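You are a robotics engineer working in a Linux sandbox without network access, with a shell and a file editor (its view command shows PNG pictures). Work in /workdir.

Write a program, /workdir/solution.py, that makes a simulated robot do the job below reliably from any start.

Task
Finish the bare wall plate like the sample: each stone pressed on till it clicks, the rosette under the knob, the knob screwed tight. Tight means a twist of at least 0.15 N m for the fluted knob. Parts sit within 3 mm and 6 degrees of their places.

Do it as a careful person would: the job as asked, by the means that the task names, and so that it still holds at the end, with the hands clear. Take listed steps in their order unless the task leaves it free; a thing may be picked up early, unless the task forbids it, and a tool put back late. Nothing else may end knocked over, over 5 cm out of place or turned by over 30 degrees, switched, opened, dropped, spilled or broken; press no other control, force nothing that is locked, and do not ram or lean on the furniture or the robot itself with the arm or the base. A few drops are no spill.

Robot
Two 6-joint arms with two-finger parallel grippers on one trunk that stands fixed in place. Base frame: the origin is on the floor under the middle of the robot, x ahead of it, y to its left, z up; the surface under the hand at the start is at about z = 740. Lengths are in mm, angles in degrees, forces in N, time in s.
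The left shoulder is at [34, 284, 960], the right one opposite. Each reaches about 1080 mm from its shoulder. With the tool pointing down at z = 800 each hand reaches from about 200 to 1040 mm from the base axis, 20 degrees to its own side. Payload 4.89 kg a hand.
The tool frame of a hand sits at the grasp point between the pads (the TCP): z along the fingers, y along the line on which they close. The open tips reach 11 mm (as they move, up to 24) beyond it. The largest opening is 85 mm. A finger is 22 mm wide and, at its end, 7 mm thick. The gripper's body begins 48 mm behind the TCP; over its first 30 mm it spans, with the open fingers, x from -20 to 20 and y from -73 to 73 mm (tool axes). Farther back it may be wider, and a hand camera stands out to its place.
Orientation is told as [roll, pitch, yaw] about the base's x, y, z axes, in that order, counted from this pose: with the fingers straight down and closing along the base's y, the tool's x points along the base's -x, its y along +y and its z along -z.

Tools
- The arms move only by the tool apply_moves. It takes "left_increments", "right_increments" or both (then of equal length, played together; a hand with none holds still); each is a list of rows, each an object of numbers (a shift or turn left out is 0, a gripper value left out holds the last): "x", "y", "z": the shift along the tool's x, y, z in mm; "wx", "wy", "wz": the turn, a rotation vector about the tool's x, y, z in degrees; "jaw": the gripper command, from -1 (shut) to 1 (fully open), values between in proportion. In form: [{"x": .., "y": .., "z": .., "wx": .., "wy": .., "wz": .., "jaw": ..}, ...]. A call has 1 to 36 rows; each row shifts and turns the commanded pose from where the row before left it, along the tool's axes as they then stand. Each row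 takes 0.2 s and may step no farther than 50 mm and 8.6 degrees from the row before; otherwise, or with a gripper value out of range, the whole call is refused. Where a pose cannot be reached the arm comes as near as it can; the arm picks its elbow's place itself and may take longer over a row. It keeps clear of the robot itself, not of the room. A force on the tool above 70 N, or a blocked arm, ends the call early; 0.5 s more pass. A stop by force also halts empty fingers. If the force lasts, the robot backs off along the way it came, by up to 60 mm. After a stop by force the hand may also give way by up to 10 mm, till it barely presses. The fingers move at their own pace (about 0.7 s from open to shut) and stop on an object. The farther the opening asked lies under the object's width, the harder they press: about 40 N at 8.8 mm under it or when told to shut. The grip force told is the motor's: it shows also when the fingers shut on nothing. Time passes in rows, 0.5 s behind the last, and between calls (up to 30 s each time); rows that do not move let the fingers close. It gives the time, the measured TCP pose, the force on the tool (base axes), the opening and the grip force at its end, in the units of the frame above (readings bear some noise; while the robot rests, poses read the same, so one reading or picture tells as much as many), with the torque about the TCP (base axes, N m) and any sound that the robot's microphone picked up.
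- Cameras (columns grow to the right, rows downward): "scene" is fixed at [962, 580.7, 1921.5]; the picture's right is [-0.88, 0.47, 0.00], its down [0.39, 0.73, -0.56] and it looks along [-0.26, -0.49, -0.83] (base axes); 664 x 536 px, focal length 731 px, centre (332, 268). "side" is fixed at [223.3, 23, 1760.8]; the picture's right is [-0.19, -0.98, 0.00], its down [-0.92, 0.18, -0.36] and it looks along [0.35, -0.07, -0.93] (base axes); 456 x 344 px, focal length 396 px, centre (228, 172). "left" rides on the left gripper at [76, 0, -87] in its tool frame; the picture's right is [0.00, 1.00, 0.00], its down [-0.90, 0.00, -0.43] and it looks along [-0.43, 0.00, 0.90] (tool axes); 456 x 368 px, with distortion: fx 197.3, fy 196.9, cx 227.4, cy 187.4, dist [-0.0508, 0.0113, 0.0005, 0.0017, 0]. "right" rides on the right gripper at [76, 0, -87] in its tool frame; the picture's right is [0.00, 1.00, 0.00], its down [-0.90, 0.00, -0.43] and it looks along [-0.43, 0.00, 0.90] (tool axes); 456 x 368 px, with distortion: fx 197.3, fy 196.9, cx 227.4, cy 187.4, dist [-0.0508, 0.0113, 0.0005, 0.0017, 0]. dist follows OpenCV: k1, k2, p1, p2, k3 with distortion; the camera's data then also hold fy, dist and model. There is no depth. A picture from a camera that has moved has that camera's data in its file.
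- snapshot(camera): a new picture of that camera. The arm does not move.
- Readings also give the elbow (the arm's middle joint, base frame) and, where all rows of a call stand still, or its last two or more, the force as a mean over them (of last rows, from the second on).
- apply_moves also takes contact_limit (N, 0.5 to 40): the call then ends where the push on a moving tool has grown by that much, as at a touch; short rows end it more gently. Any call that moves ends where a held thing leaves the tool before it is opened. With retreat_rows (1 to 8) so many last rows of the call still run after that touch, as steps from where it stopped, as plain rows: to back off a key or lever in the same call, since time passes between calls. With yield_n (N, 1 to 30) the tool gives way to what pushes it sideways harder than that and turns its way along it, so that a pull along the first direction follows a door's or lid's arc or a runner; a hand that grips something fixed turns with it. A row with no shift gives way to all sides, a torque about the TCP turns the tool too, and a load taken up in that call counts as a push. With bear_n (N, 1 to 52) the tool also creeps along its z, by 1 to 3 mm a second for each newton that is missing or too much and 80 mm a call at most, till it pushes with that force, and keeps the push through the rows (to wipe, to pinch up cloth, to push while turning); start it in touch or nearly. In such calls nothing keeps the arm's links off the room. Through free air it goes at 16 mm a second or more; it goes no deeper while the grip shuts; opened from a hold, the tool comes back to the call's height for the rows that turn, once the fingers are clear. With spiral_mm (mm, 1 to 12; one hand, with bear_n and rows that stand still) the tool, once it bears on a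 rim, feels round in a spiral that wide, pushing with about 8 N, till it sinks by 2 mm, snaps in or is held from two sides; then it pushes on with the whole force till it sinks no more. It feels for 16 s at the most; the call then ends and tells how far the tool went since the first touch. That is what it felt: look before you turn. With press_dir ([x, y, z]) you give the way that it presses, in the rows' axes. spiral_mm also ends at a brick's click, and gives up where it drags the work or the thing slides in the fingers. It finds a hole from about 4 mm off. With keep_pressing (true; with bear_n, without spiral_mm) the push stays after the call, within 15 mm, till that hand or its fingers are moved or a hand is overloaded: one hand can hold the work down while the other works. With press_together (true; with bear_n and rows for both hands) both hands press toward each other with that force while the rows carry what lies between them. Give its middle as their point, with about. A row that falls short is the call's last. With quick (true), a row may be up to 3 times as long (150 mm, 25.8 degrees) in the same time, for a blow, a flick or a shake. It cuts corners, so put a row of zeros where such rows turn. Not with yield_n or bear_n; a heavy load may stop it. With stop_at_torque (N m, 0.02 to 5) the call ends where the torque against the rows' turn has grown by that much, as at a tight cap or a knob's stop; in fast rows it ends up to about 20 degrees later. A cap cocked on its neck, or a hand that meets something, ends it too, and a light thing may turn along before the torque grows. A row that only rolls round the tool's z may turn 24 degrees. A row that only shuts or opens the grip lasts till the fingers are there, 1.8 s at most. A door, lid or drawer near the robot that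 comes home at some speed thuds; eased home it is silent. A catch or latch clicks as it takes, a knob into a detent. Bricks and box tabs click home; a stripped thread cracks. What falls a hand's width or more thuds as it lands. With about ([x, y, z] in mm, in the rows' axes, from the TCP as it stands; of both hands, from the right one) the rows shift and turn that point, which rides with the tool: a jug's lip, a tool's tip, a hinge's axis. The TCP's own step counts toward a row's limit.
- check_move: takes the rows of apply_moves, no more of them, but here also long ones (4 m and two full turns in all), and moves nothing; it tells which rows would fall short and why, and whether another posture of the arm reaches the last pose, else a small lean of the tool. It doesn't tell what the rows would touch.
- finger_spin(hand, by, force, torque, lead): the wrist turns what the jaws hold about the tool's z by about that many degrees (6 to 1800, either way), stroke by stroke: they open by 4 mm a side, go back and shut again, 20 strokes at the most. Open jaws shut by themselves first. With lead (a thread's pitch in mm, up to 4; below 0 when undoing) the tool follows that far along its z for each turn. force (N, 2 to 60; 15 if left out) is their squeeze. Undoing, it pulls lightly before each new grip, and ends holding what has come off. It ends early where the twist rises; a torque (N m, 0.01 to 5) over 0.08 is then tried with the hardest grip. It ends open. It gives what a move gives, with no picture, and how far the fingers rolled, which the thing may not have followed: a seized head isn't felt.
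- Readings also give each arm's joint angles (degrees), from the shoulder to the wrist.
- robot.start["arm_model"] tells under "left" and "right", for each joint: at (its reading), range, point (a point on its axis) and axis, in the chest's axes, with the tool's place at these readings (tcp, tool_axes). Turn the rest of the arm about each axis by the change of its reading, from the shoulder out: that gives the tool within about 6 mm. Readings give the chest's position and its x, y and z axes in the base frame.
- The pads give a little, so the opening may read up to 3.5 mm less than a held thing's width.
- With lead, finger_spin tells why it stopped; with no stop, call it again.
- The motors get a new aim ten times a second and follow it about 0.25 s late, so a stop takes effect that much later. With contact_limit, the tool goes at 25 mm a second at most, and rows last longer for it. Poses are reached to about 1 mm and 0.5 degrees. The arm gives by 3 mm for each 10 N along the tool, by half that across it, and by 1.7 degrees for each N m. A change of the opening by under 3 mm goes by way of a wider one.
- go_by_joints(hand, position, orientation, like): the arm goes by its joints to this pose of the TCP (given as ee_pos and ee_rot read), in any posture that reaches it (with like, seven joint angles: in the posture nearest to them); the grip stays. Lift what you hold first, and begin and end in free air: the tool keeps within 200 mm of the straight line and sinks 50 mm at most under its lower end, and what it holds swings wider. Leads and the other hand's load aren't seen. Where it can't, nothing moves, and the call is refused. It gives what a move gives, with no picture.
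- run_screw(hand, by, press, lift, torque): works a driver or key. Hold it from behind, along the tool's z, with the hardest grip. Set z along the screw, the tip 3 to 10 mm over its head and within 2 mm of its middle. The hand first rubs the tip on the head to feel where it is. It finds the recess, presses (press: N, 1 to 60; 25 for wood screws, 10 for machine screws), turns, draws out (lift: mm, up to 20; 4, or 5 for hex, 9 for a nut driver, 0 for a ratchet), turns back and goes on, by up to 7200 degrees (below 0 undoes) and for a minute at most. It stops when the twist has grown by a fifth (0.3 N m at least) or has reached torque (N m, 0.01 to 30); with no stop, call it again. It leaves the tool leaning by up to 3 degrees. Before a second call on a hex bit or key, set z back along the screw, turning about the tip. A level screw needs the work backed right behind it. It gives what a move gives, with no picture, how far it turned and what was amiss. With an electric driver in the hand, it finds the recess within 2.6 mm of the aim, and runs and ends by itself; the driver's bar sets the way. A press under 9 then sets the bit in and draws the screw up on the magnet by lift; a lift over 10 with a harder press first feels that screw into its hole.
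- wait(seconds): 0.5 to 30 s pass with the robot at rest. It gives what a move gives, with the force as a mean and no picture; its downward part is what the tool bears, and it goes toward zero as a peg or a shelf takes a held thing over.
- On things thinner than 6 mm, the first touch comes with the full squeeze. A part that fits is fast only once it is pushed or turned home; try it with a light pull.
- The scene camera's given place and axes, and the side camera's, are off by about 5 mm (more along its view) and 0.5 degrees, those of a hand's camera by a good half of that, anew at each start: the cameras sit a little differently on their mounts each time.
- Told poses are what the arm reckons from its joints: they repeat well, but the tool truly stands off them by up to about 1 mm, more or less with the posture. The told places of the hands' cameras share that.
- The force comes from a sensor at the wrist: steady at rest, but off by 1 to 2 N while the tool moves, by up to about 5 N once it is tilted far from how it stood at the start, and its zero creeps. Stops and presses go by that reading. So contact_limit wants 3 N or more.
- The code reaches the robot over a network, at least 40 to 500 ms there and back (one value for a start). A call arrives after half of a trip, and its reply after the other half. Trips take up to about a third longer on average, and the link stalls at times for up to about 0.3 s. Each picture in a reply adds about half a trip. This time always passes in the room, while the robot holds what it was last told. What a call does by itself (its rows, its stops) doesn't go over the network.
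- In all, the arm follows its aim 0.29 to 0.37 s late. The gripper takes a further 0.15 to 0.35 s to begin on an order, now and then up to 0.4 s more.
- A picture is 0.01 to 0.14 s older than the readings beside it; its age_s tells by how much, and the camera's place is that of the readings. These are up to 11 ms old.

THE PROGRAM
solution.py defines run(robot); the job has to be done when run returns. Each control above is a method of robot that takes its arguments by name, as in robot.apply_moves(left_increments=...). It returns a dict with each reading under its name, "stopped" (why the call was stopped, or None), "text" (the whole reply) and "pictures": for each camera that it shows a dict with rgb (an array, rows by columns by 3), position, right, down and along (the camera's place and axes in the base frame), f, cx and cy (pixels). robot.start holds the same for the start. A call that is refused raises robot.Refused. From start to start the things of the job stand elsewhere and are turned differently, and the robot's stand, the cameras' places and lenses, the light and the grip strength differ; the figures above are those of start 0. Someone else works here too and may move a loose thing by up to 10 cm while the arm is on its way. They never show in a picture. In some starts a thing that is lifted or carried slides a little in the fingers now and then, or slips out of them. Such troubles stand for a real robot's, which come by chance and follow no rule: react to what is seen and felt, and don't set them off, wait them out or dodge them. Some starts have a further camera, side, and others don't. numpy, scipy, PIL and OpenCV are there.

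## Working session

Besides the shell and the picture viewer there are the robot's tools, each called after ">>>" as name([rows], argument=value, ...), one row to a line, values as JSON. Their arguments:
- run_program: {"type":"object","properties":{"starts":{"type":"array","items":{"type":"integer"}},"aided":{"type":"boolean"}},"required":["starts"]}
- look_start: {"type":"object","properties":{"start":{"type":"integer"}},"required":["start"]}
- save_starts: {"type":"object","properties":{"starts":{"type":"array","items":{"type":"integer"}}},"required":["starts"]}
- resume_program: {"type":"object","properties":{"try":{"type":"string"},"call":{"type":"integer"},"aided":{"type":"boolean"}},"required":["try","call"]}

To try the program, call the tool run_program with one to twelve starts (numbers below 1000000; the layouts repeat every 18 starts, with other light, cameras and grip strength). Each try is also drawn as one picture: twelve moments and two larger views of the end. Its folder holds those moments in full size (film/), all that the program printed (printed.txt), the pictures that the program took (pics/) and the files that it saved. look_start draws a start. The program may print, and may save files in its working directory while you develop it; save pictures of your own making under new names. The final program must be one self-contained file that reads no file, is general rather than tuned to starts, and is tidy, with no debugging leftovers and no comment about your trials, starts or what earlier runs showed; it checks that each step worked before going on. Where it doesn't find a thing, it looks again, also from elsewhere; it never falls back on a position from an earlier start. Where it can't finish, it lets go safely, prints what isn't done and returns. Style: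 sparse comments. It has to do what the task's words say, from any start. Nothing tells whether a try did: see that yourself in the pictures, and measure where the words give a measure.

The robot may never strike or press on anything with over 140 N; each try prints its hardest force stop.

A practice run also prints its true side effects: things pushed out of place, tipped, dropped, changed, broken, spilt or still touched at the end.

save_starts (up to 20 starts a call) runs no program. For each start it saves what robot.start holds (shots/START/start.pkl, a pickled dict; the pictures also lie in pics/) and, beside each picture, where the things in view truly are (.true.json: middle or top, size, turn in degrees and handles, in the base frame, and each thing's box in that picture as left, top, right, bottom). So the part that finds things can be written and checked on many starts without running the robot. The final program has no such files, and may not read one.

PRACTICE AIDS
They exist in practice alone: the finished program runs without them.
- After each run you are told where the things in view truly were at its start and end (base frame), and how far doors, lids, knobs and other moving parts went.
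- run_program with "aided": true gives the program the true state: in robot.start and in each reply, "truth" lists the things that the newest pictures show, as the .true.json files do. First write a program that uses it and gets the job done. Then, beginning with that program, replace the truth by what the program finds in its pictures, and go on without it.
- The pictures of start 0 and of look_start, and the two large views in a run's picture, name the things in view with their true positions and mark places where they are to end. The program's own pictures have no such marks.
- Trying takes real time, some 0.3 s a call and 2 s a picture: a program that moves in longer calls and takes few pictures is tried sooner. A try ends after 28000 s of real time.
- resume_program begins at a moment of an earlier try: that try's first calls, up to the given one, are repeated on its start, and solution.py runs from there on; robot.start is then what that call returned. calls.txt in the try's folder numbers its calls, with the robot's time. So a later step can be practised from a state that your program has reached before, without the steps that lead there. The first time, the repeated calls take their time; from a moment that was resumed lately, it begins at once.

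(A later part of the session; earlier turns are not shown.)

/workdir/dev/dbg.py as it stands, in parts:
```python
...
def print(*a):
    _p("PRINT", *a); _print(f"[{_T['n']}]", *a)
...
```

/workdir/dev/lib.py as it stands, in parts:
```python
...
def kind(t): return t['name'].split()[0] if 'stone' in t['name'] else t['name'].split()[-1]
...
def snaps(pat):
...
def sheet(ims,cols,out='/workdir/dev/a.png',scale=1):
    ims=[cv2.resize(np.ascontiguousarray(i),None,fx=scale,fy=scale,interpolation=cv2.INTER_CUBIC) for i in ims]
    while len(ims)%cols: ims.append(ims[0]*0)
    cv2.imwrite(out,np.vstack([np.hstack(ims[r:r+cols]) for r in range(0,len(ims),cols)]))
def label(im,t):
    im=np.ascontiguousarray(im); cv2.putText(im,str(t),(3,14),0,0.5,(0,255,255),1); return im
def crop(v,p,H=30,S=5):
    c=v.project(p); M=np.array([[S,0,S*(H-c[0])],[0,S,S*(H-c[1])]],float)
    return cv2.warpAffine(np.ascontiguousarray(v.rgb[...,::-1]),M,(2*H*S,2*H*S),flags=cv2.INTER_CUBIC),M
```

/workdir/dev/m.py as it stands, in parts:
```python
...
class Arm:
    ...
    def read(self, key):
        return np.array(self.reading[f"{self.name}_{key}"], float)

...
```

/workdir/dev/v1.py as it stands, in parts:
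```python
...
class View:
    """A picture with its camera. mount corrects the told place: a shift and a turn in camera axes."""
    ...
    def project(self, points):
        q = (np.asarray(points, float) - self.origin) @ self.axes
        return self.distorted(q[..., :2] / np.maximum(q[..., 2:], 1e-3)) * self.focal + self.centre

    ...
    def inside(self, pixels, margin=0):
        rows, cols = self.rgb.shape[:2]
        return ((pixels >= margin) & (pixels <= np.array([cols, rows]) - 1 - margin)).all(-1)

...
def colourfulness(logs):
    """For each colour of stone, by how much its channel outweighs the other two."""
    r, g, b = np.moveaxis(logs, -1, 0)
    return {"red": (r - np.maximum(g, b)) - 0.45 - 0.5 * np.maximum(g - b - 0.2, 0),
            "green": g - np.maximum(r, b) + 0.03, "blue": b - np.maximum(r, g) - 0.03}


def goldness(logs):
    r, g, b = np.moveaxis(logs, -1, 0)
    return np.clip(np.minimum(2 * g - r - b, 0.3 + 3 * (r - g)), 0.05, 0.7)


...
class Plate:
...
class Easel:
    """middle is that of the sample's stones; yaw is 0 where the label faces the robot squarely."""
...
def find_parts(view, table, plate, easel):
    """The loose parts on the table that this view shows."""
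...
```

```bash
cd /workdir; sed -n 400,776p dev/m.py
```

```text
        spots = np.stack(np.meshgrid(np.arange(450, 740, 15.0), np.arange(-300, 301, 15.0)), -1).reshape(-1, 2)
        gaps = [np.linalg.norm(spots - part.xy, axis=1) - SHAPES[part.kind].radius for part in self.parts]
        gaps += [np.linalg.norm(spots - self.plate.centre, axis=1) - PLATE_RADIUS,
                 self.easel.distance(at_height(spots, self.level())) - 100]
        gaps += [EASY_REACH + 40 - np.linalg.norm(spots - arm.base[:2], axis=1) for arm in self.arms]
        cost = 20 * np.maximum(70 - np.min(gaps, 0), 0) + np.linalg.norm(spots - near[:2], axis=1)
        return at_height(spots[cost.argmin()], self.level())

    def next_stone(self):
        """A loose stone and its peg, paired so that no hand has to stretch more than it must."""
        free = [peg for peg in range(len(PEGS)) if peg not in self.stones]
        stones, pegs = self.loose({self.wanted[peg] for peg in free}), self.plate.pegs()

        def strain(arm, stone, peg):
            far = max(np.linalg.norm(xy - arm.base[:2]) for xy in (stone.xy, pegs[peg]))
            return max(far - EASY_REACH, 0) ** 2 + 0.01 * far + 1e7 * (stone.kind != self.wanted[peg])

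        costs = np.array([[[strain(arm, stone, peg) for arm in self.arms] for peg in free] for stone in stones])
        pairs = [pair for pair in zip(*linear_sum_assignment(costs.min(2))) if costs[pair].min() < 1e7]
        pairs.sort(key=lambda pair: (self.arms[costs[pair].argmin()] is not self.active, free[pair[1]] // 4))
        i, j = pairs[self.setbacks // 2 % len(pairs)]
        return stones[i], free[j]

    # Handling

    def sight(self, arm, part, lean):
        """Looks closely at a part before it is gripped. Returns it, as now seen, and the pose that grips it."""
        kind, looks = part.kind, []
        for _ in range(4):
            pose = self.upright_pose(arm, kind, at_height(part.xy, self.level()), lean, PICK_SPARE, part)[1]
            if pose is None:
                raise Trouble(f"there is no room to grip the {kind} part")
            lookout, expected = pose.shifted(LIFT * UP), part.xy
            if looks:
                aside = [lookout.shifted(at_height(50 * heading(pose.yaw + turn), 0)) for turn in (-45, 45)]
                lookout = max(aside, key=lambda p: min(self.bulk_room(arm, p), 40) - 0.01 * arm.forearm_end(p)[1])
                lookout = lookout if self.bulk_room(arm, lookout) > 15 else pose.shifted((LIFT + 30) * UP)
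            self.travel(arm, lookout, 2 * SHAPES[kind].radius + 30)
            view = arm.look()
            self.parts.remove(part)
            self.notice(view)
            near = [p for p in self.parts if p.kind == kind and np.linalg.norm(p.xy - expected) < 35]
            if not near:
                raise Trouble(f"the {kind} part is no longer where it was seen")
            part = min(near, key=lambda p: np.linalg.norm(p.xy - expected))
            if np.linalg.norm(part.xy - expected) > 14:
                looks = []
                continue
            looks.append(view)
            axis, middle = stance(looks, kind, part.xy, self.level())
            if len(looks) < 2 and (axis[2] < 1 or kind == "knob"):
                continue
            if axis[2] < 1:
                self.stand_up(part, axis, middle)
                raise Trouble(f"the {kind} part had fallen over")
            fits = [xy for look in looks if (xy := fit_part(look, kind, part.xy, self.level())) is not None]
            if fits or len(looks) > 1:
                part.xy = fits[0] if fits else middle[:2]
                return part, holding(at_height(part.xy, self.level()), foot_in_hand(kind, lean), pose.yaw, lean)
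        raise Trouble(f"the {kind} part could not be made out")

    def close_on(self, arm, kind, place, pose, opening, slack):
        """Comes down on the part at that place and shuts the fingers; they may be held up by slack."""
        above = pose.shifted((self.level(LIFT) - pose.place(finger_points(opening, 1))[:, 2].min()) * UP)
        self.travel(arm, above, opening)
        arm.settle(above, 1.2)
        if not arm.move(pose, contact_limit=TOUCH):
            arm.settle(pose, 1.0)
        if arm.pose().position[2] < pose.position[2] + slack:
            arm.grip(0)
            if arm.grips():
                return
            arm.grip(opening)
        self.bad_grips.append((place[:2], pose.yaw))
        raise Trouble(f"the fingers did not get hold of the {kind} part")

    def lift(self, arm):
        self.rise(arm, LIFT + SHAPES[arm.hold.kind].grip)
        arm.check_hold()

    def pick(self, arm, part, lean):
        self.use(arm)
        part, pose = self.sight(arm, part, lean)
        kind, foot = part.kind, at_height(part.xy, self.level())
        if self.room(arm, pose, 2 * SHAPES[kind].radius + PICK_SPARE, part) < 3:
            pose = self.upright_pose(arm, kind, foot, lean, PICK_SPARE, part)[1] or pose
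        self.close_on(arm, kind, foot, pose, 2 * SHAPES[kind].radius + PICK_SPARE, 2.5)
        now = arm.pose()
        arm.hold = Hold(kind, lean, now.axes.T @ (foot - now.position) * [1, 0, 1])
        if not arm.grips_across(kind):
            self.bad_grips.append((part.xy, pose.yaw))
            self.let_go(arm)
            raise Trouble(f"the {kind} part did not sit right in the fingers")
        self.parts.remove(part)
        self.lift(arm)

    def let_go(self, arm, spare=RELEASE_SPARE):
        width = max(arm.read("gripper_width"), 2 * SHAPES[arm.hold.kind].radius)
        arm.hold = None
        arm.grip(width + spare)
        self.rise(arm)

    def set_down(self, arm, spot):
        hold = arm.hold
        pose = self.best_pose(arm, spot, hold.foot, hold.lean, 2 * SHAPES[hold.kind].radius + 18, least_room=-9)[1]
        self.travel(arm, pose.shifted(LIFT * UP))
        arm.move(pose.shifted(-12 * UP), contact_limit=TOUCH)
        arm.check_hold()
        part = Part(hold.kind, arm.foot()[:2], np.inf)
        self.parts.append(part)
        self.let_go(arm, 18)
        return part

    def is_fast(self, arm):
        """Tries the held part with a light pull."""
        pose = arm.pose()
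        resisted = arm.move(*(pose.shifted(k * UP) for k in np.arange(0.7, 7, 0.7)), contact_limit=TUG)
        arm.check_hold()
        return bool(resisted) and arm.pose().position[2] < pose.position[2] + 4

    def clear_away(self, kind, middle, floor, ignored=None):
        """Takes a part that lies anyhow to a free place on the table. False if it is fast where it is."""
        shape, options = SHAPES[kind], []
        opening = np.hypot(2 * shape.radius, shape.height) + 7
        tips = at_height(middle[:2], max(middle[2] - 8, floor + 2))
        for arm in self.arms:
            for lean in LEANS:
                in_hand = foot_in_hand(kind, lean) - shape.grip * Pose(tips, 0, lean).axes.T @ -UP
                cost, pose = self.best_pose(arm, tips, in_hand, lean, opening, ignored, least_room=-9)
                options.append((cost + lean + 3 * (arm is not self.active), arm, pose, in_hand))
        _, arm, pose, in_hand = min(options, key=lambda option: option[0])
        if pose is None:
            raise Trouble(f"no hand can get at the {kind} part")
        self.use(arm)
        self.close_on(arm, kind, middle, pose, opening, middle[2] - tips[2])
        arm.hold = Hold(kind, pose.lean, in_hand + pose.axes.T @ (-4 * UP))
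        if self.is_fast(arm):
            self.let_go(arm)
            return False
        self.parts = [part for part in self.parts if part is not ignored]
        self.lift(arm)
        self.set_down(arm, self.free_spot(middle))
        return True

    def stand_up(self, part, axis, middle):
        """Grips a fallen part with the hand leaning one way and puts it down with the hand leaning the other."""
        shape, options = SHAPES[part.kind], []
        opening = 2 * shape.radius + 16
        bearings = np.arange(0, 360, 15.0) if axis[2] else np.degrees(np.arctan2(axis[1:2], axis[:1]))
        for arm in self.arms:
            for (lean, end), yaws in ((TIPPING_LEANS, bearings), (TIPPING_LEANS[::-1], bearings + 180)):
                corner = np.array([np.sign(lean) * FINGER_HALF_WIDTH, 0, tip_length(2 * shape.radius)])
                in_hand = corner + Pose(middle, 0, lean).axes.T @ (UP * min(middle[2] - self.level(2), 10))
                cost, pose = self.best_pose(arm, middle, in_hand, lean, opening, part, yaws, least_room=2)
                options.append((cost + 3 * (arm is not self.active), arm, pose, in_hand, end))
        _, arm, pose, in_hand, end = min(options, key=lambda option: option[0])
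        if pose is None:
            self.clear_away(part.kind, middle, self.level(), part)
            return
        self.use(arm)
        self.close_on(arm, part.kind, middle, pose, opening, 4)
        arm.hold = Hold(part.kind, end, in_hand + Pose(middle, 0, end).axes.T @ (-UP * shape.height / 2))
        self.parts.remove(part)
        self.lift(arm)
        self.set_down(arm, self.free_spot(middle))

    def fetch(self, part, foot, leans):
        """Picks the part up so that it can be put at that place, by way of the table if no one grip does it."""
        plan = self.plan(part, foot, leans)
        if plan is None:
            spot = self.free_spot(part.xy)
            if (first := self.plan(part, spot, LEANS)) is None:
                self.parts.remove(part)
                self.clear_away(part.kind, at_height(part.xy, self.level(SHAPES[part.kind].height / 2)), self.level())
                raise Trouble(f"the {part.kind} part was hard to get at")
            self.pick(first[0], part, first[1])
            part = self.set_down(first[0], spot)
            if (plan := self.plan(part, foot, leans)) is None:
                raise Trouble(f"no hand can put the {part.kind} part in its place")
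        self.pick(plan[0], part, plan[1])
        return plan[0]

    def aim(self, arm, ring, seat):
        """Measures the plate and the grip from above. Returns the yaw to come down with, and the view."""
        hold = arm.hold

        def best():
            pose = self.upright_pose(arm, hold.kind, self.on_plate(ring, seat), hold.lean, RELEASE_SPARE)[1]
            if pose is None:
                raise Trouble(f"there is no room to put the {hold.kind} part on")
            return pose

        pose, expected = best(), self.on_plate(ring, seat)
        view = self.view_plate(arm, pose.shifted((LIFT - seat) * UP))
        foot = arm.foot()
        if (xy := fit_part(view, hold.kind, foot[:2], foot[2])) is not None:
            hold.foot = hold.foot + arm.pose().axes.T @ at_height(xy - foot[:2], 0) * [1, 0, 1]
        elif not self.setbacks:
            raise Trouble(f"the {hold.kind} part does not sit well in the fingers")
        return (best() if np.linalg.norm(self.on_plate(ring, seat) - expected) > 8 else pose).yaw, view

    def over(self, arm, ring, height, yaw):
        return holding(self.on_plate(ring, height), arm.hold.foot, yaw, arm.hold.lean)

    def come_close(self, arm, ring, height, yaw):
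        """Brings the held part's foot down to that height over a peg or the stud."""
        above, goal = self.over(arm, ring, LIFT, yaw), self.over(arm, ring, height, yaw)
        if arm.miss(above) > 4 or abs(arm.pose().yaw - yaw) > 3:
            self.travel(arm, above)
        if not arm.move(goal, contact_limit=TOUCH):
            arm.settle(goal, 0.8)
        arm.check_hold()

    def feel_in(self, arm, force):
        down = arm.pose().axes.T @ -UP
        arm.play([{}] * 8, bear_n=force, spiral_mm=4, press_dir=down.tolist())
        arm.check_hold()

    def recover(self):
        """Gets the hand up and empty after a setback."""
        arm = self.active
        if not self.ready:
            return
        self.rise(arm)
        if np.linalg.norm(arm.pose().position[:2] - self.plate.centre) < PLATE_RADIUS + 30:
            self.inspection_due = True
        if arm.hold and arm.grips():
            self.set_down(arm, self.free_spot(arm.foot()))
        arm.hold = None
        self.travel(arm, arm.pose().shifted(30 * UP), FULL_OPENING)
        self.notice(arm.look())

    # The steps of the job

    def set_stone(self):
        stone, peg = self.next_stone()
        arm = self.fetch(stone, self.on_plate(peg, PLATE_FLOOR), LEANS)
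        arm.heard = ""
        for _ in range(2):
            yaw, _ = self.aim(arm, peg, PLATE_FLOOR)
            self.come_close(arm, peg, PEG_TOP + 2, yaw)
            if "snap" not in arm.heard:
                self.feel_in(arm, PRESS)
            if "snap" in arm.heard or self.is_fast(arm):
                break
            self.lift(arm)
        else:
            raise Trouble(f"the {stone.kind} stone did not click")
        self.stones[peg] = stone.kind
        self.let_go(arm)
        view = self.view_plate(arm, arm.pose(), 60)
        if not stone_sits(view, self.plate, peg, stone.kind):
            raise Trouble(f"the {stone.kind} stone was not seen on its peg")

    def fit_rosette(self):
        rosette = min(self.loose({"rosette"}), key=lambda part: part.range)
        arm = self.fetch(rosette, self.on_plate(STUD, PLATE_FLOOR), LEANS)
        for _ in range(3):
            _, view = self.aim(arm, STUD, PLATE_FLOOR)
            foot = arm.foot()
            yaw = arm.pose().yaw + wrapped(self.plate.yaw - petal_yaw(view, foot[:2], foot[2]), PETAL_PITCH)
            self.come_close(arm, STUD, STUD_TOP + 3, yaw)
            for force in (TOUCH, 8, 12):
                if self.height(arm) > PLATE_FLOOR + 2:
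                    arm.move(self.over(arm, STUD, PLATE_FLOOR - 4, yaw), contact_limit=force)
                    arm.check_hold()
            if self.height(arm) < PLATE_FLOOR + 7:
                break
            self.lift(arm)
        else:
            raise Trouble("the rosette did not go down the stud")
        self.let_go(arm)
        self.rosette_on = True
        view = self.view_plate(arm, arm.pose(), FULL_OPENING)
        off = wrapped(petal_yaw(view, self.plate.centre, self.level(PLATE_FLOOR)) - self.plate.yaw, PETAL_PITCH)
        print("petal", off)

    def start_knob(self):
        knob = min(self.loose({"knob"}), key=lambda part: part.range)
        arm = self.fetch(knob, self.on_plate(STUD, KNOB_SEAT), [0])
        for _ in range(3):
            yaw, _ = self.aim(arm, STUD, KNOB_SEAT)
            self.come_close(arm, STUD, STUD_TOP + 3, yaw)
            arm.move(self.over(arm, STUD, KNOB_SEAT - 2, yaw), contact_limit=4)
            arm.check_hold()
            print("knob height", self.height(arm))
            if abs(self.height(arm) - KNOB_START) < 1.5:
                return arm, yaw
            self.lift(arm)
        raise Trouble("the knob did not sit on the thread")

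    def screw_knob(self):
        arm, yaw = self.start_knob()
        start, turns = arm.pose(), 0.0
        arm.hold = None
        while turns < 10 and not self.knob_tight:
            stopped = arm.take(self.robot.finger_spin(hand=arm.name, by=720, force=15, torque=TIGHTEN,
                                                      lead=THREAD_PITCH))
            turns += max(abs(arm.reading.get("fingers rolled", 720)) / 360, 0.5)
            sunk = min(turns * THREAD_PITCH, KNOB_START - KNOB_SEAT)
            arm.move(Pose(start.position - sunk * UP, yaw), contact_limit=TOUCH)
            if stopped:
                arm.grip(0)
                before = arm.read("torque")[2]
                arm.play([{"wz": 1.0}] * 20, stop_at_torque=TIGHT + 0.01)
                self.knob_tight = arm.grips_across("knob") and before - arm.read("torque")[2] > TIGHT
                print("twist", turns, before - arm.read("torque")[2])
                arm.grip(2 * SHAPES["knob"].radius + RELEASE_SPARE)
        self.rise(arm)
        if not self.knob_tight:
            raise Trouble("the knob did not get tight")

    def inspect(self):
        """Checks from several sides what is on the plate, and clears away a part that lies loose on it."""
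        arm = min(self.arms, key=lambda a: np.linalg.norm(self.plate.centre - a.base[:2]) + 90 * (a is not self.active))
        self.use(arm)
        self.view_plate(arm, Pose(self.on_plate(STUD, 85)), FULL_OPENING)
        views = self.plate_views(arm)
        self.stones = {peg: colour for peg, colour in self.stones.items()
                       if any(stone_sits(view, self.plate, peg, colour) for view in views)}
        fixed = [SHAPES[colour].hull(self.on_plate(peg, PLATE_FLOOR), 0.5) for peg, colour in self.stones.items()]
        if self.rosette_on:
            fixed.append(SHAPES["rosette"].hull(self.on_plate(STUD, PLATE_FLOOR)))
        for view in views:
            self.notice(view)
            view.hiding += fixed
        kinds = {self.wanted[peg] for peg in range(len(PEGS)) if peg not in self.stones}
        kinds = kinds or ({"rosette"} if not self.rosette_on else set() if self.knob_tight else {"knob"})
        for kind in sorted(kinds):
            if (middle := find_stray(views, kind, self.plate)) is not None:
                if not self.clear_away(kind, middle, self.level(PLATE_FLOOR)):
                    peg = int(np.linalg.norm(self.plate.pegs() - middle[:2], axis=1).argmin())
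                    if self.wanted[peg] == kind and any(stone_sits(view, self.plate, peg, kind) for view in views):
                        self.stones[peg] = kind
                raise Trouble(f"a {kind} part lay on the plate")
        self.inspection_due = False
        self.inspected = not self.undone()

    def undone(self):
        missing = len(PEGS) - len(self.stones)
        return ([f"{missing} of the stones"] * (missing > 0) + ["the rosette"] * (not self.rosette_on)
                + ["the knob"] * (not self.knob_tight))

    def next_step(self):
        if not self.ready:
            self.look_around()
        elif self.inspection_due or not self.undone():
            self.inspect()
        elif len(self.stones) < len(PEGS):
            self.set_stone()
        elif not self.rosette_on:
            self.fit_rosette()
        else:
            self.screw_knob()

    def finish(self):
        shaken, most = False, 0
        while not self.inspected and self.setbacks < MAX_SETBACKS:
            try:
                if shaken:
                    self.recover()
                    shaken = False
                self.next_step()
            except (Trouble, self.robot.Refused) as trouble:
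                print(f"Setback: {trouble}.")
                shaken = True
                self.setbacks += 1
            done = self.ready + len(self.stones) + self.rosette_on + self.knob_tight
            if done > most:
                most, self.setbacks = done, 0
        if self.active:
            self.park(self.active)
        print("Not done: " + ", ".join(self.undone()) + "." if self.undone() else "The plate is finished.")


def run(robot):
    Job(robot).finish()
```

```bash
cd /workdir; cat dev/dbg.py dev/lib.py dev/x_drop.py; ls runs; ls runs/012_start9 runs/012_start9/*/ | head -80
```

```text
# ---- debug wrapper ----
import pickle as _pk, sys as _sys, traceback as _tb, time as _time
_log = open("log.txt", "w"); _T = {"truth": [], "n": 0, "t": 0, "job": None}; _snaps = []
def _p(*a):
    _log.write(" ".join(str(np.round(x, 2).tolist()) if isinstance(x, (np.ndarray, float)) else str(x) for x in a) + "\n"); _log.flush()
_print = print
def print(*a):
    _p("PRINT", *a); _print(f"[{_T['n']}]", *a)
def _kind(t): return t["name"].split()[0] if "stone" in t["name"] else t["name"].split()[-1]
class _Robot:
    def __init__(s, r): s._r = r; s.start = r.start; s.Refused = r.Refused
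    def __getattr__(s, name):
        f = getattr(s._r, name)
        def call(**k):
            L = f(**k); _T["n"] += 1
            who = [x.name for x in _tb.extract_stack()[:-1] if x.name not in ("call", "play", "look", "move", "_run_code", "_run_module_as_main", "run", "finish", "next_step", "_run", "<module>")][-3:]
            if name == "snapshot":
                _T["truth"] = L.get("truth", [])
                j = _T["job"]
                _snaps.append(dict(n=_T["n"], who=who, cam=k["camera"], pic=L["pictures"][k["camera"]], truth=_T["truth"], read=_T.get("read"),
                                   mounts={a.name: a.mount for a in j.arms}, stones=dict(j.stones), plate=j.plate and vars(j.plate).copy(),
                                   easel=j.easel and vars(j.easel).copy(), hold={a.name: a.hold and vars(a.hold).copy() for a in j.arms}))
                odd = [(_kind(t), t["centre"], t["tilt"]) for t in _T["truth"] if t.get("tilt", 0) > 3 and "sample" not in t["name"] and t["centre"][2] < 830]
                _p(_T["n"], "snap", k["camera"], "/".join(who), "pic", len(_snaps) - 1, odd or "")
            else:
                h = k.get("hand") or ("left" if "left_increments" in k else "right")
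                _T["read"] = {a: b for a, b in L.items() if a.startswith(("left_", "right_"))}
                ex = {a: b for a, b in L.items() if not a.startswith(("left", "right", "chest", "time", "text", "truth", "pictures", "stopped"))}
                _p(_T["n"], L["time"], h[0], "/".join(who), L[h + "_ee_pos"], L[h + "_ee_rot"], "F", L[h + "_wrist_force"], "Tz", L[h + "_torque"][2], "w", L[h + "_gripper_width"], L[h + "_gripper_force"], (L["stopped"] or "")[:110].replace("stopped in row", "STOP"), ex or "")
            return L
        return call
_fit_part, _find_plate = fit_part, find_plate
def fit_part(view, kind, xy, foot, *a, **k):
    r = _fit_part(view, kind, xy, foot, *a, **k); who = _sys._getframe(1).f_code.co_name
    if who not in ("rings", "stone_sits"):
        c = [t for t in _T["truth"] if _kind(t) == kind]
        t = min(c, key=lambda t: np.linalg.norm(np.array(t["centre"]) - at_height(xy, foot + 9))) if c else None
        _p("   FIT", who, kind, "moved", None if r is None else r - xy, "err", None if r is None or not t else r - t["centre"][:2], "dz", t and float(foot + SHAPES[kind].height / 2 - t["centre"][2]), t and (t["centre"], t["yaw"], t["tilt"]))
    return r
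def find_plate(view, guess, reach, *a, **k):
    r = _find_plate(view, guess, reach, *a, **k); t = [t for t in _T["truth"] if t["name"] == "bare wall plate"]
    _p("   PLATE", reach, *(["FAIL"] if r is None else ["moved", np.append(r.centre - guess.centre, [r.yaw - guess.yaw, r.table - guess.table]), "err", t and np.append(r.centre - t[0]["centre"][:2], wrapped(r.yaw - t[0]["yaw"], 90))]))
    return r
_stance, _stray = stance, find_stray
def stance(views, kind, *a):
    r = _stance(views, kind, *a); t = min([t for t in _T["truth"] if _kind(t) == kind], key=lambda t: np.linalg.norm(t["centre"] - r[1]), default=None)
    if r[0][2] < 1 or (t and t["tilt"] > 10): _p("   STANCE", len(views), kind, *r, t and (t["centre"], t["tilt"]))
    return r
def find_stray(views, kind, *a):
    r = _stray(views, kind, *a); t = r is not None and min([t for t in _T["truth"] if _kind(t) == kind], key=lambda t: np.linalg.norm(t["centre"] - r), default=None)
    _p("   STRAY", kind, r, t and (t["centre"], t["tilt"]))
    return r
def run(robot):
    job = _T["job"] = Job(_Robot(robot)); t0 = _time.time()
    try:
        job.finish()
    finally:
        _pk.dump(_snaps, open("snaps.pkl", "wb")); _print("calls", _T["n"], "real", round(_time.time() - t0))
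import pickle,glob,sys,time
exec(open('/workdir/dev/v0.py').read()+open('/workdir/dev/v1.py').read()+open('/workdir/dev/m.py').read())
def kind(t): return t['name'].split()[0] if 'stone' in t['name'] else t['name'].split()[-1]
START=pickle.load(open('/workdir/shots/0/start.pkl','rb'))
class _R: start=START
def snaps(pat):
    for f in sorted(glob.glob(f'/workdir/runs/{pat}/snaps.pkl')):
        for i,d in enumerate(pickle.load(open(f,'rb'))):
            d['run']=f.split('/')[-2]; d['i']=i
            if d['cam'] in ('left','right'):
                a=Arm(_R,d['cam']); a.reading=d['read']; a.mount=d['mounts'][d['cam']]; h=d['hold'][d['cam']]; a.hold=h and Hold(**h); d['arm']=a
                d['view']=View(d['pic'],a.mount); d['view'].hiding=a.outlines()
            else: d['view']=View(d['pic'])
            yield d
def sheet(ims,cols,out='/workdir/dev/a.png',scale=1):
    ims=[cv2.resize(np.ascontiguousarray(i),None,fx=scale,fy=scale,interpolation=cv2.INTER_CUBIC) for i in ims]
    while len(ims)%cols: ims.append(ims[0]*0)
    cv2.imwrite(out,np.vstack([np.hstack(ims[r:r+cols]) for r in range(0,len(ims),cols)]))
def label(im,t):
    im=np.ascontiguousarray(im); cv2.putText(im,str(t),(3,14),0,0.5,(0,255,255),1); return im
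def crop(v,p,H=30,S=5):
    c=v.project(p); M=np.array([[S,0,S*(H-c[0])],[0,S,S*(H-c[1])]],float)
    return cv2.warpAffine(np.ascontiguousarray(v.rgb[...,::-1]),M,(2*H*S,2*H*S),flags=cv2.INTER_CUBIC),M


def run(robot):
    import random
    job = _T["job"] = Job(_Robot(robot)); rnd = random.Random(int(robot.start["left_ee_pos"][0] * 10))
    try:
        job.look_around()
        order = sorted(job.parts, key=lambda p: (p.xy[1] > 0, rnd.random()))
        n = 0
        for part in order:
            near = [p for p in job.parts if p.kind == part.kind and np.linalg.norm(p.xy - part.xy) < 25]
            if not near: continue
            part = near[0]; n += 1
            on_plate = n % 3 != 0 if part.kind not in ("knob", "rosette") else rnd.random() < 0.5
            if on_plate:
                spot = at_height(job.plate.centre + rnd.uniform(20, 128) * heading(rnd.uniform(0, 360)), job.level())
            else:
                spot = job.free_spot(np.array([rnd.uniform(450, 750), rnd.uniform(-300, 300)]))
            try:
                plan = job.plan(part, spot, LEANS)
                if plan is None: continue
                arm = plan[0]; job.pick(arm, part, plan[1])
                pose = holding(spot + LIFT * UP, arm.hold.foot, arm.pose().yaw, plan[1])
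                d = heading(rnd.uniform(100, 260)); v = rnd.choice([10, 25, 40])
                job.travel(arm, pose.shifted(at_height(-d * v * 2.5, 0)))
                s = pose.axes.T @ at_height(d * v, 0); row = dict(x=s[0], y=s[1], z=s[2])
                arm.play([row, dict(row, jaw=0.3), row, row]); arm.hold = None
                tip = not on_plate
                for yaw, ahead in ((-45, 25), (45, 25)):
                    job.travel(arm, Pose(at_height(spot[:2] + ahead * heading(yaw), 822), yaw, 0), 85); arm.look()
                t = min([t for t in _T["truth"] if _kind(t) == part.kind], key=lambda t: np.linalg.norm(t["centre"] - spot))
                _print(part.kind, "plate" if on_plate else "table", v, np.round(t["centre"] - spot), t["tilt"], end="; ")
                job.parts.append(Part("x" + part.kind, np.array(t["centre"][:2]))); SHAPES["x" + part.kind] = SHAPES[part.kind]
            except Trouble as e:
                print(e); job.recover()
    finally:
        _pk.dump(_snaps, open("snaps.pkl", "wb"))
002_start1
003_start0
005_start0
006_start0
007_start0
008_start0
009_start11
009_start13
009_start19
009_start30
009_start5
009_start8
010_start0
010_start5
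011_start18
011_start2
011_start3
011_start4
012_start0
012_start2
012_start3
012_start4
012_start7
012_start9
runs/012_start9:
calls.txt
film
film.png
log.txt
pics
printed.txt
snaps.pkl
solution.py

runs/012_start9/film/:
00_0s.png
01_52s.png
02_88s.png
03_143s.png
04_231s.png
05_361s.png
06_502s.png
07_634s.png
08_752s.png
09_872s.png
10_983s.png
11_1057s.png

runs/012_start9/pics/:
000_left.json
000_left.png
000_right.json
000_right.png
000_scene.json
000_scene.png
000_side.json
000_side.png
004_scene.json
004_scene.png
006_left.json
006_left.png
008_left.json
008_left.png
011_left.json
011_left.png
013_left.json
013_left.png
016_left.json
016_left.png
018_left.json
018_left.png
021_left.json
021_left.png
023_left.json
023_left.png
027_right.json
027_right.png
029_right.json
029_right.png
032_right.json
032_right.png
034_right.json
034_right.png
037_right.json
037_right.png
039_right.json
039_right.png
042_right.json
042_right.png
044_right.json
044_right.png
052_right.json
052_right.png
060_right.json
060_right.png
062_right.json
062_right.png
070_right.json
070_right.png
080_right.json
080_right.png
083_right.json
083_right.png
090_right.json
```

```bash
cd /workdir; cat > dev/t20.py <<'E'
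exec(open('/workdir/dev/lib.py').read())
S=list(snaps('012_start9'))
last=[d for d in S if d['plate'] and d['easel']][12]
plate=Plate(**last['plate']); easel=Easel(**last['easel'])
ims=[]
for d in S:
    t=[t for t in d['truth'] if kind(t)=='rosette' and t['centre'][2]<800]
    if not t or d['cam']=='scene': continue
    v=d['view']; v=View(d['pic'],last['mounts'][d['cam']]); p=np.array(t[0]['centre'])
    if not v.inside(v.project(p),5): continue
    ps=find_parts(v,740,plate,easel)
    near=[(q.kind,np.round(q.xy-p[:2],1)) for q in ps if np.linalg.norm(q.xy-p[:2])<30]
    print(d['i'],d['who'],d['cam'],round(np.linalg.norm(p-v.origin)),near)
    if len(ims)<12: ims.append(label(crop(v,p)[0],d['i']))
sheet(ims,4)
E
python3 dev/t20.py; cat runs/012_start9/printed.txt
```

```text
1 ['look_around', 'survey'] left 360 [('rosette', array([-0.8, -0.1]))]
2 ['look_around', 'survey'] left 273 [('rosette', array([-1.2, -0.7]))]
4 ['look_around', 'calibrate', 'plate_views'] left 360 []
12 ['look_around', 'calibrate', 'plate_views'] right 358 []
22 ['fetch', 'pick', 'sight'] right 365 []
23 ['set_stone', 'aim', 'view_plate'] right 340 []
24 ['set_stone', 'view_plate'] right 339 []
25 ['recover'] right 353 []
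27 ['inspect', 'plate_views'] right 356 []
36 ['inspect', 'plate_views'] right 356 []
41 ['set_stone', 'aim', 'view_plate'] right 329 [('rosette', array([ 0.1, -2.1]))]
42 ['set_stone', 'view_plate'] right 328 [('rosette', array([ 0.1, -1.9]))]
43 ['recover'] right 343 [('rosette', array([ 0.2, -2. ]))]
45 ['inspect', 'plate_views'] right 357 []
49 ['fetch', 'pick', 'sight'] right 210 []
52 ['fetch', 'pick', 'sight'] right 211 [('rosette', array([-2.4, -1. ]))]
55 ['fetch', 'pick', 'sight'] left 166 [('knob', array([ 6. , -0.8]))]
58 ['fetch', 'pick', 'sight'] left 227 []
63 ['inspect', 'plate_views'] left 361 []
68 ['set_stone', 'aim', 'view_plate'] left 310 [('rosette', array([0.3, 0.6]))]
69 ['set_stone', 'view_plate'] left 309 [('rosette', array([0.6, 1. ]))]
73 ['fetch', 'pick', 'sight'] left 372 [('rosette', array([-0.6,  1.4]))]
78 ['inspect', 'plate_views'] left 362 []
82 ['fit_rosette', 'loose', 'survey'] left 363 [('rosette', array([-1.2,  0.3]))]
83 ['fit_rosette', 'loose', 'survey'] left 273 [('rosette', array([-1.4, -0.8]))]
86 ['fit_rosette', 'loose', 'survey'] left 432 []
87 ['fit_rosette', 'loose', 'survey'] left 327 [('rosette', array([-0.7, -0.8]))]
88 ['fit_rosette', 'loose', 'survey'] left 349 [('rosette', array([ 0.7, -3.3]))]
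89 ['fit_rosette', 'loose', 'survey'] left 464 []
93 ['fit_rosette', 'loose', 'survey'] right 523 [('rosette', array([-0. , -2.8]))]
95 ['recover'] right 541 [('rosette', array([-0.6, -2.5]))]
97 ['inspect', 'plate_views'] right 356 []
103 ['fit_rosette', 'loose', 'survey'] left 362 [('rosette', array([-0.5,  0.4]))]
104 ['fit_rosette', 'loose', 'survey'] left 274 [('rosette', array([-1.3, -0.6]))]
108 ['fit_rosette', 'loose', 'survey'] right 523 [('rosette', array([-0.5, -2.7]))]
109 ['fit_rosette', 'loose', 'survey'] left 431 []
110 ['fit_rosette', 'loose', 'survey'] left 327 [('rosette', array([-0.4, -0.8]))]
111 ['fit_rosette', 'loose', 'survey'] left 350 [('rosette', array([ 0.1, -2.7]))]
112 ['fit_rosette', 'loose', 'survey'] left 463 []
114 ['recover'] left 484 []
116 ['inspect', 'plate_views'] left 362 []
120 ['fit_rosette', 'loose', 'survey'] left 362 [('rosette', array([-0.6, -0.2]))]
121 ['fit_rosette', 'loose', 'survey'] left 273 [('rosette', array([-1.3, -0.8]))]
124 ['fit_rosette', 'loose', 'survey'] left 432 []
125 ['fit_rosette', 'loose', 'survey'] left 327 [('rosette', array([-0.8, -0.9]))]
126 ['fit_rosette', 'loose', 'survey'] left 350 [('rosette', array([ 0.5, -2.9]))]
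127 ['fit_rosette', 'loose', 'survey'] left 464 []
131 ['fit_rosette', 'loose', 'survey'] right 522 [('rosette', array([-1.3, -2.9]))]
133 ['recover'] right 540 [('rosette', array([-0.4, -2.4]))]
135 ['inspect', 'plate_views'] right 356 []
141 ['fit_rosette', 'loose', 'survey'] left 360 [('rosette', array([-0.8, -0.1]))]
142 ['fit_rosette', 'loose', 'survey'] left 274 [('rosette', array([-1. , -0.6]))]
146 ['fit_rosette', 'loose', 'survey'] right 524 [('rosette', array([-0.3, -2.7]))]
147 ['fit_rosette', 'loose', 'survey'] left 433 []
148 ['fit_rosette', 'loose', 'survey'] left 327 [('rosette', array([-0.6, -1.2]))]
149 ['fit_rosette', 'loose', 'survey'] left 350 [('rosette', array([ 0.2, -2.8]))]
150 ['fit_rosette', 'loose', 'survey'] left 463 []
152 ['recover'] left 483 []
154 ['inspect', 'plate_views'] left 361 []
158 ['fit_rosette', 'loose', 'survey'] left 361 [('rosette', array([-0.7,  0.3]))]
159 ['fit_rosette', 'loose', 'survey'] left 274 [('rosette', array([-0.9, -0.8]))]
162 ['fit_rosette', 'loose', 'survey'] left 433 []
163 ['fit_rosette', 'loose', 'survey'] left 326 [('rosette', array([-0.7, -0.8]))]
164 ['fit_rosette', 'loose', 'survey'] left 350 [('rosette', array([ 0.2, -2.7]))]
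165 ['fit_rosette', 'loose', 'survey'] left 463 []
169 ['fit_rosette', 'loose', 'survey'] right 524 [('rosette', array([-0.6, -2.6]))]
171 ['recover'] right 541 [('rosette', array([-0.5, -2.5]))]
173 ['inspect', 'plate_views'] right 357 []
179 ['fit_rosette', 'loose', 'survey'] left 359 [('rosette', array([-0.5, -0.1]))]
180 ['fit_rosette', 'loose', 'survey'] left 274 [('rosette', array([-1.3, -0.8]))]
184 ['fit_rosette', 'loose', 'survey'] right 524 [('rosette', array([-0.4, -2.6]))]
185 ['fit_rosette', 'loose', 'survey'] left 433 []
186 ['fit_rosette', 'loose', 'survey'] left 327 [('rosette', array([-0.6, -0.8]))]
187 ['fit_rosette', 'loose', 'survey'] left 350 [('rosette', array([ 1. , -3.6]))]
188 ['fit_rosette', 'loose', 'survey'] left 463 []
190 ['recover'] left 484 []
192 ['inspect', 'plate_views'] left 361 []
196 ['fit_rosette', 'loose', 'survey'] left 362 [('rosette', array([-0.7, -0.2]))]
197 ['fit_rosette', 'loose', 'survey'] left 274 [('rosette', array([-1.3, -0.6]))]
200 ['fit_rosette', 'loose', 'survey'] left 432 []
201 ['fit_rosette', 'loose', 'survey'] left 326 [('rosette', array([-0.7, -0.7]))]
202 ['fit_rosette', 'loose', 'survey'] left 350 [('rosette', array([ 0. , -2.7]))]
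203 ['fit_rosette', 'loose', 'survey'] left 465 []
207 ['fit_rosette', 'loose', 'survey'] right 523 [('rosette', array([-0.1, -2.3]))]
209 ['recover'] right 541 [('rosette', array([-0.3, -2.7]))]
211 ['inspect', 'plate_views'] right 356 []
217 ['fit_rosette', 'loose', 'survey'] left 361 [('rosette', array([-0.6,  0.1]))]
218 ['fit_rosette', 'loose', 'survey'] left 274 [('rosette', array([-1.1, -0.6]))]
222 ['fit_rosette', 'loose', 'survey'] right 522 [('rosette', array([-1.1, -2.7]))]
223 ['fit_rosette', 'loose', 'survey'] left 433 []
224 ['fit_rosette', 'loose', 'survey'] left 327 [('rosette', array([-0.5, -0.9]))]
225 ['fit_rosette', 'loose', 'survey'] left 352 [('rosette', array([ 0.4, -3.2]))]
226 ['fit_rosette', 'loose', 'survey'] left 463 []
228 ['recover'] left 484 []
230 ['inspect', 'plate_views'] left 362 []
234 ['fit_rosette', 'loose', 'survey'] left 362 [('rosette', array([-0.3,  0.4]))]
235 ['fit_rosette', 'loose', 'survey'] left 273 [('rosette', array([-1. , -0.8]))]
238 ['fit_rosette', 'loose', 'survey'] left 432 []
239 ['fit_rosette', 'loose', 'survey'] left 326 [('rosette', array([-0.8, -0.9]))]
240 ['fit_rosette', 'loose', 'survey'] left 349 [('rosette', array([ 0.3, -3.1]))]
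241 ['fit_rosette', 'loose', 'survey'] left 465 []
245 ['fit_rosette', 'loose', 'survey'] right 522 [('rosette', array([-0.7, -2.2]))]
247 ['recover'] right 540 [('rosette', array([-0.1, -3. ]))]
249 ['inspect', 'plate_views'] right 356 []
255 ['fit_rosette', 'loose', 'survey'] left 361 [('rosette', array([-0.9, -0. ]))]
256 ['fit_rosette', 'loose', 'survey'] left 273 [('rosette', array([-1.4, -0.7]))]
260 ['fit_rosette', 'loose', 'survey'] right 524 [('rosette', array([ 0.3, -3.1]))]
261 ['fit_rosette', 'loose', 'survey'] left 432 []
262 ['fit_rosette', 'loose', 'survey'] left 326 [('rosette', array([-0.5, -1. ]))]
263 ['fit_rosette', 'loose', 'survey'] left 350 [('rosette', array([ 0. , -2.7]))]
264 ['fit_rosette', 'loose', 'survey'] left 464 []
[79] Setback: the red stone was not seen on its peg.
[106] Setback: the red stone was not seen on its peg.
[133] Setback: the blue stone was not seen on its peg.
[208] Setback: the red stone was not seen on its peg.
[265] Setback: the blue stone was not seen on its peg.
[305] Setback: no loose rosette part was seen on the table.
[345] Setback: no loose rosette part was seen on the table.
[385] Setback: no loose rosette part was seen on the table.
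[425] Setback: no loose rosette part was seen on the table.
[465] Setback: no loose rosette part was seen on the table.
[505] Setback: no loose rosette part was seen on the table.
[545] Setback: no loose rosette part was seen on the table.
[585] Setback: no loose rosette part was seen on the table.
[625] Setback: no loose rosette part was seen on the table.
[665] Setback: no loose rosette part was seen on the table.
[666] Not done: the rosette, the knob.
calls 666 real 1305
```

View /workdir/runs/012_start9/film.png

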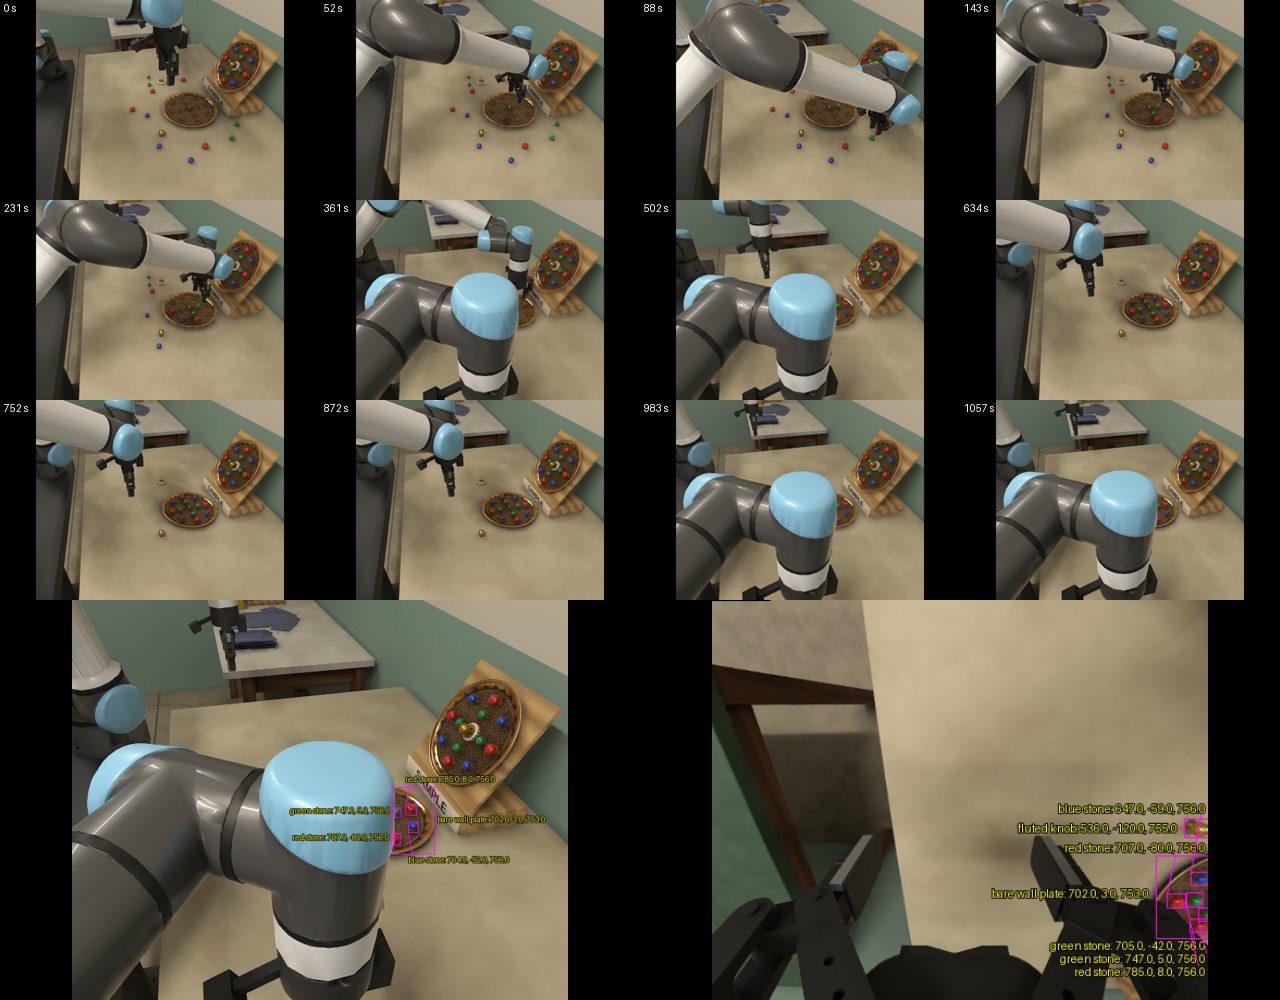

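```bash
cd /workdir; cat > dev/t21.py <<'E'
exec(open('/workdir/dev/lib.py').read())
ims=[]
for run in ('012_start2','012_start3'):
    S=[d for d in snaps(run) if d['who'][-1:]==['plate_views']][-4:]
    for d in S: ims.append(label(d['view'].rgb[...,::-1],f"{run} {d['i']}"))
sheet(ims,4,scale=1)
E
python3 dev/t21.py
```

```text
(no output)
```

View /workdir/dev/a.png

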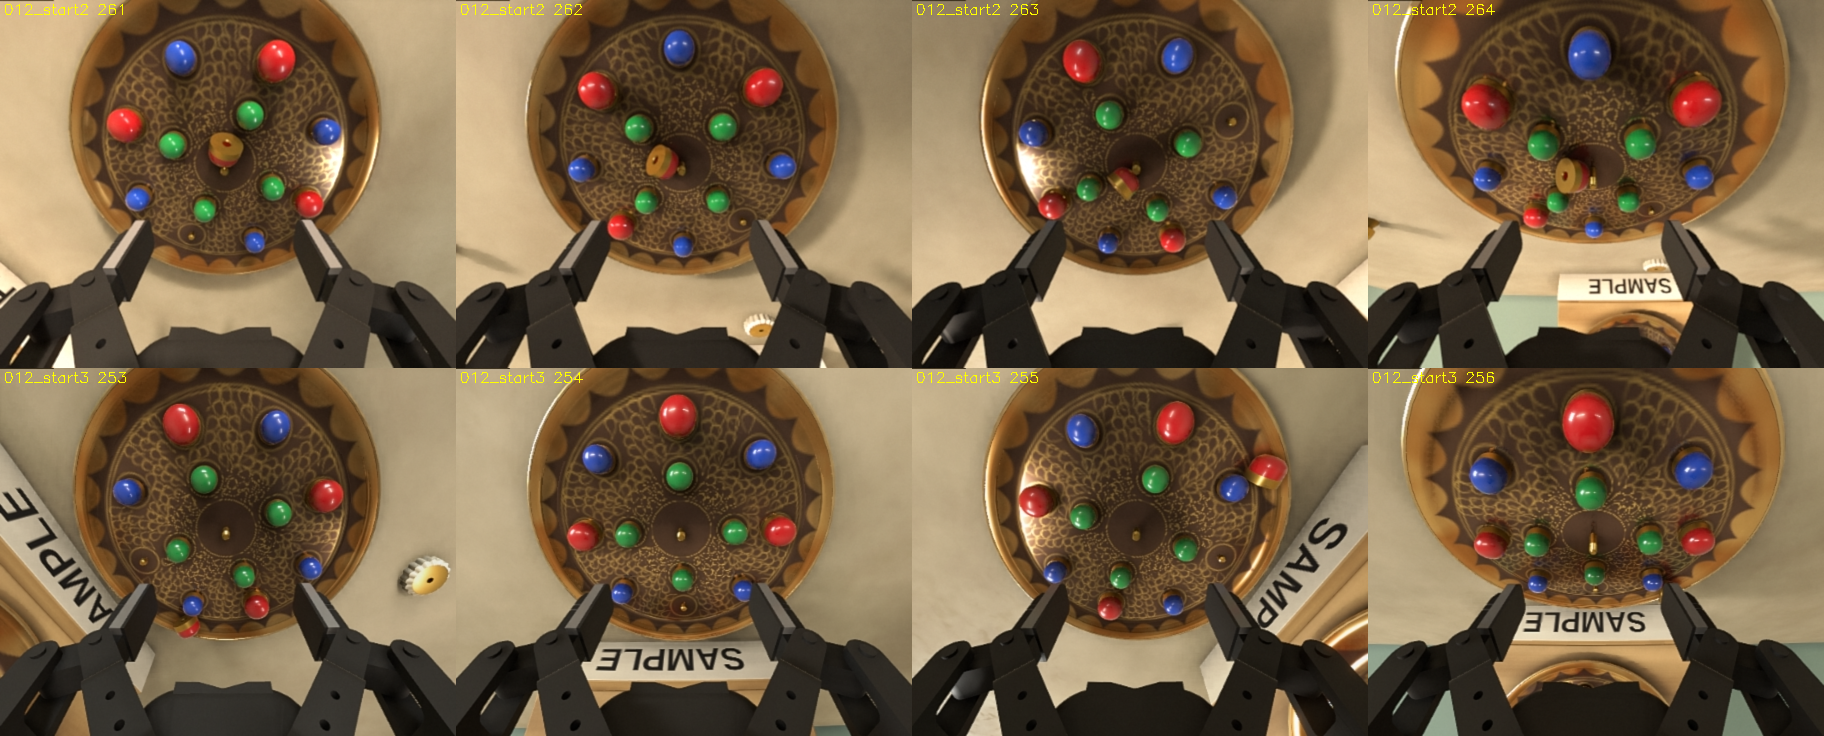

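```bash
cd /workdir; cat runs/011_start*/printed.txt | cut -c1-900; cat > dev/t22.py <<'E'
exec(open('/workdir/dev/lib.py').read())
ims=[];g=[];c=[]
L=[]
for run in ('012_start2','012_start3'):
    L+=[d for d in snaps(run) if d['who'][-1:]==['plate_views']][-3:-2]
for run in ('011_start2','011_start4'):
    L+=list(snaps(run))[-1:]
for d in L:
    v=d['view']; ims.append(label(v.rgb[...,::-1],f"{d['run']} {d['i']}"))
    logs=v.logs(); r,gg,b=np.moveaxis(logs,-1,0)
    g.append(cv2.cvtColor((np.clip(goldness(logs)/0.7,0,1)*255).astype(np.uint8),cv2.COLOR_GRAY2BGR))
    c.append(cv2.cvtColor((np.clip((colourfulness(logs)['red']+0.3)/0.8,0,1)*255).astype(np.uint8),cv2.COLOR_GRAY2BGR))
    print([ (kind(t),t['centre'],t['yaw'],t['tilt']) for t in d['truth'] if t.get('tilt',0)>3 and t['centre'][2]<800])
sheet(ims+g+c,4,scale=1)
print(L[0]['truth'][0].keys())
E
python3 dev/t22.py
```

```text
[44] the red part left the fingers
blue table 25 [ 29. -13.  10.] 0; green plate 10 [ 8. -6. 17.] 0; red plate 10 [10.  9. 20.] 14; green table 40 [  6. -23.  10.] 0; knob plate 40 [-68.  30.  20.] 90; red plate 10 [49. 29. 21.] 90; red table 10 [  3. -11.  10.] 0; [135] the blue part is no longer where it was seen
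rosette table 25 [ 14. -20.   6.] 0; blue plate 40 [ 26. -32.  17.] 0; green plate 25 [15. -8. 16.] 0; blue plate 40 [16. 15. 16.] 0; [71] the red part left the fingers
knob plate 25 [23.  6. 21.] 0; [89] the rosette part left the fingers
green plate 25 [ 9.  2. 16.] 0; blue plate 25 [53. 21. 17.] 90; blue table 25 [ 13. -32.   9.] 0; green plate 40 [-3. -1. 16.] 0; [157] the left hand did not get where it was sent
green plate 10 [ 5. -6. 16.] 0; blue plate 40 [-18.  -7.  17.] 90; Traceback (most recent call last):
  File "<frozen runpy>", line 203, in _run_module_as_main
  File "<frozen runpy>", line 88, in _run_code
  File "solution.py", line 1214, in run
    job.look_around()
    ~~~~~~~~~~~~~~~^^
  File "solution.py", line 839, in look_around
    self.calibrate(self.arms[1])
    ~~~~~~~~~~~~~~^^^^^^^^^^^^^^
  File "solution.py", line 806, in calibrate
    plate, picture = self.find_bare_plate(arm, self.plate)
                     ~~~~~~~~~~~~~~~~~~~~^^^^^^^^^^^^^^^^^
  File "solution.py", line 798, in find_bare_plate
    self.travel(arm, Pose(at_height(guess.centre + [ahead, 0], guess.table + height)), FULL_OPENING)
    ~~~~~~~~~~~^^^^^^^^^^^^^^^^^^^^^^^^^^^^^^^^^^^^^^^^^^^^^^^^^^^^^^^^^^^^^^^^^^^^^^^^^^^^^^^^^^^^^
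  File "solution.py", line 766, in travel
    raise Trouble(f"the {arm.name} hand did not get where it was sent")
<run_path>.Trouble: the right hand did not get where it was sent
green plate 10 [ 5. -4. 15.] 0; [53] the fingers missed the green part
red plate 40 [36. 32. 19.] 23; knob table 40 [10. 12. 14.] 0; [88] the right hand did not get where it was sent
green plate 10 [ 7.  6. 15.] 0; rosette table 10 [ 4. -9.  4.] 0; blue plate 10 [13. -1. 15.] 0; red table 25 [13. 17.  8.] 0; [149] the red part left the fingers
blue plate 25 [ 33. -13.  15.] 0; 
[('red', [648.0, -133.0, 759.0], 23.0, 116)]
[('red', [883.0, 193.0, 762.0], -20.0, 74)]
[('green', [705.0, -65.0, 759.0], -165.0, 24), ('blue', [670.0, -58.0, 757.0], 102.0, 90), ('blue', [595.0, -129.0, 757.0], -75.0, 90)]
[('red', [851.0, -99.0, 760.0], 174.0, 23)]
dict_keys(['name', 'centre', 'size', 'yaw', 'tilt', 'foot_top_z'])
```

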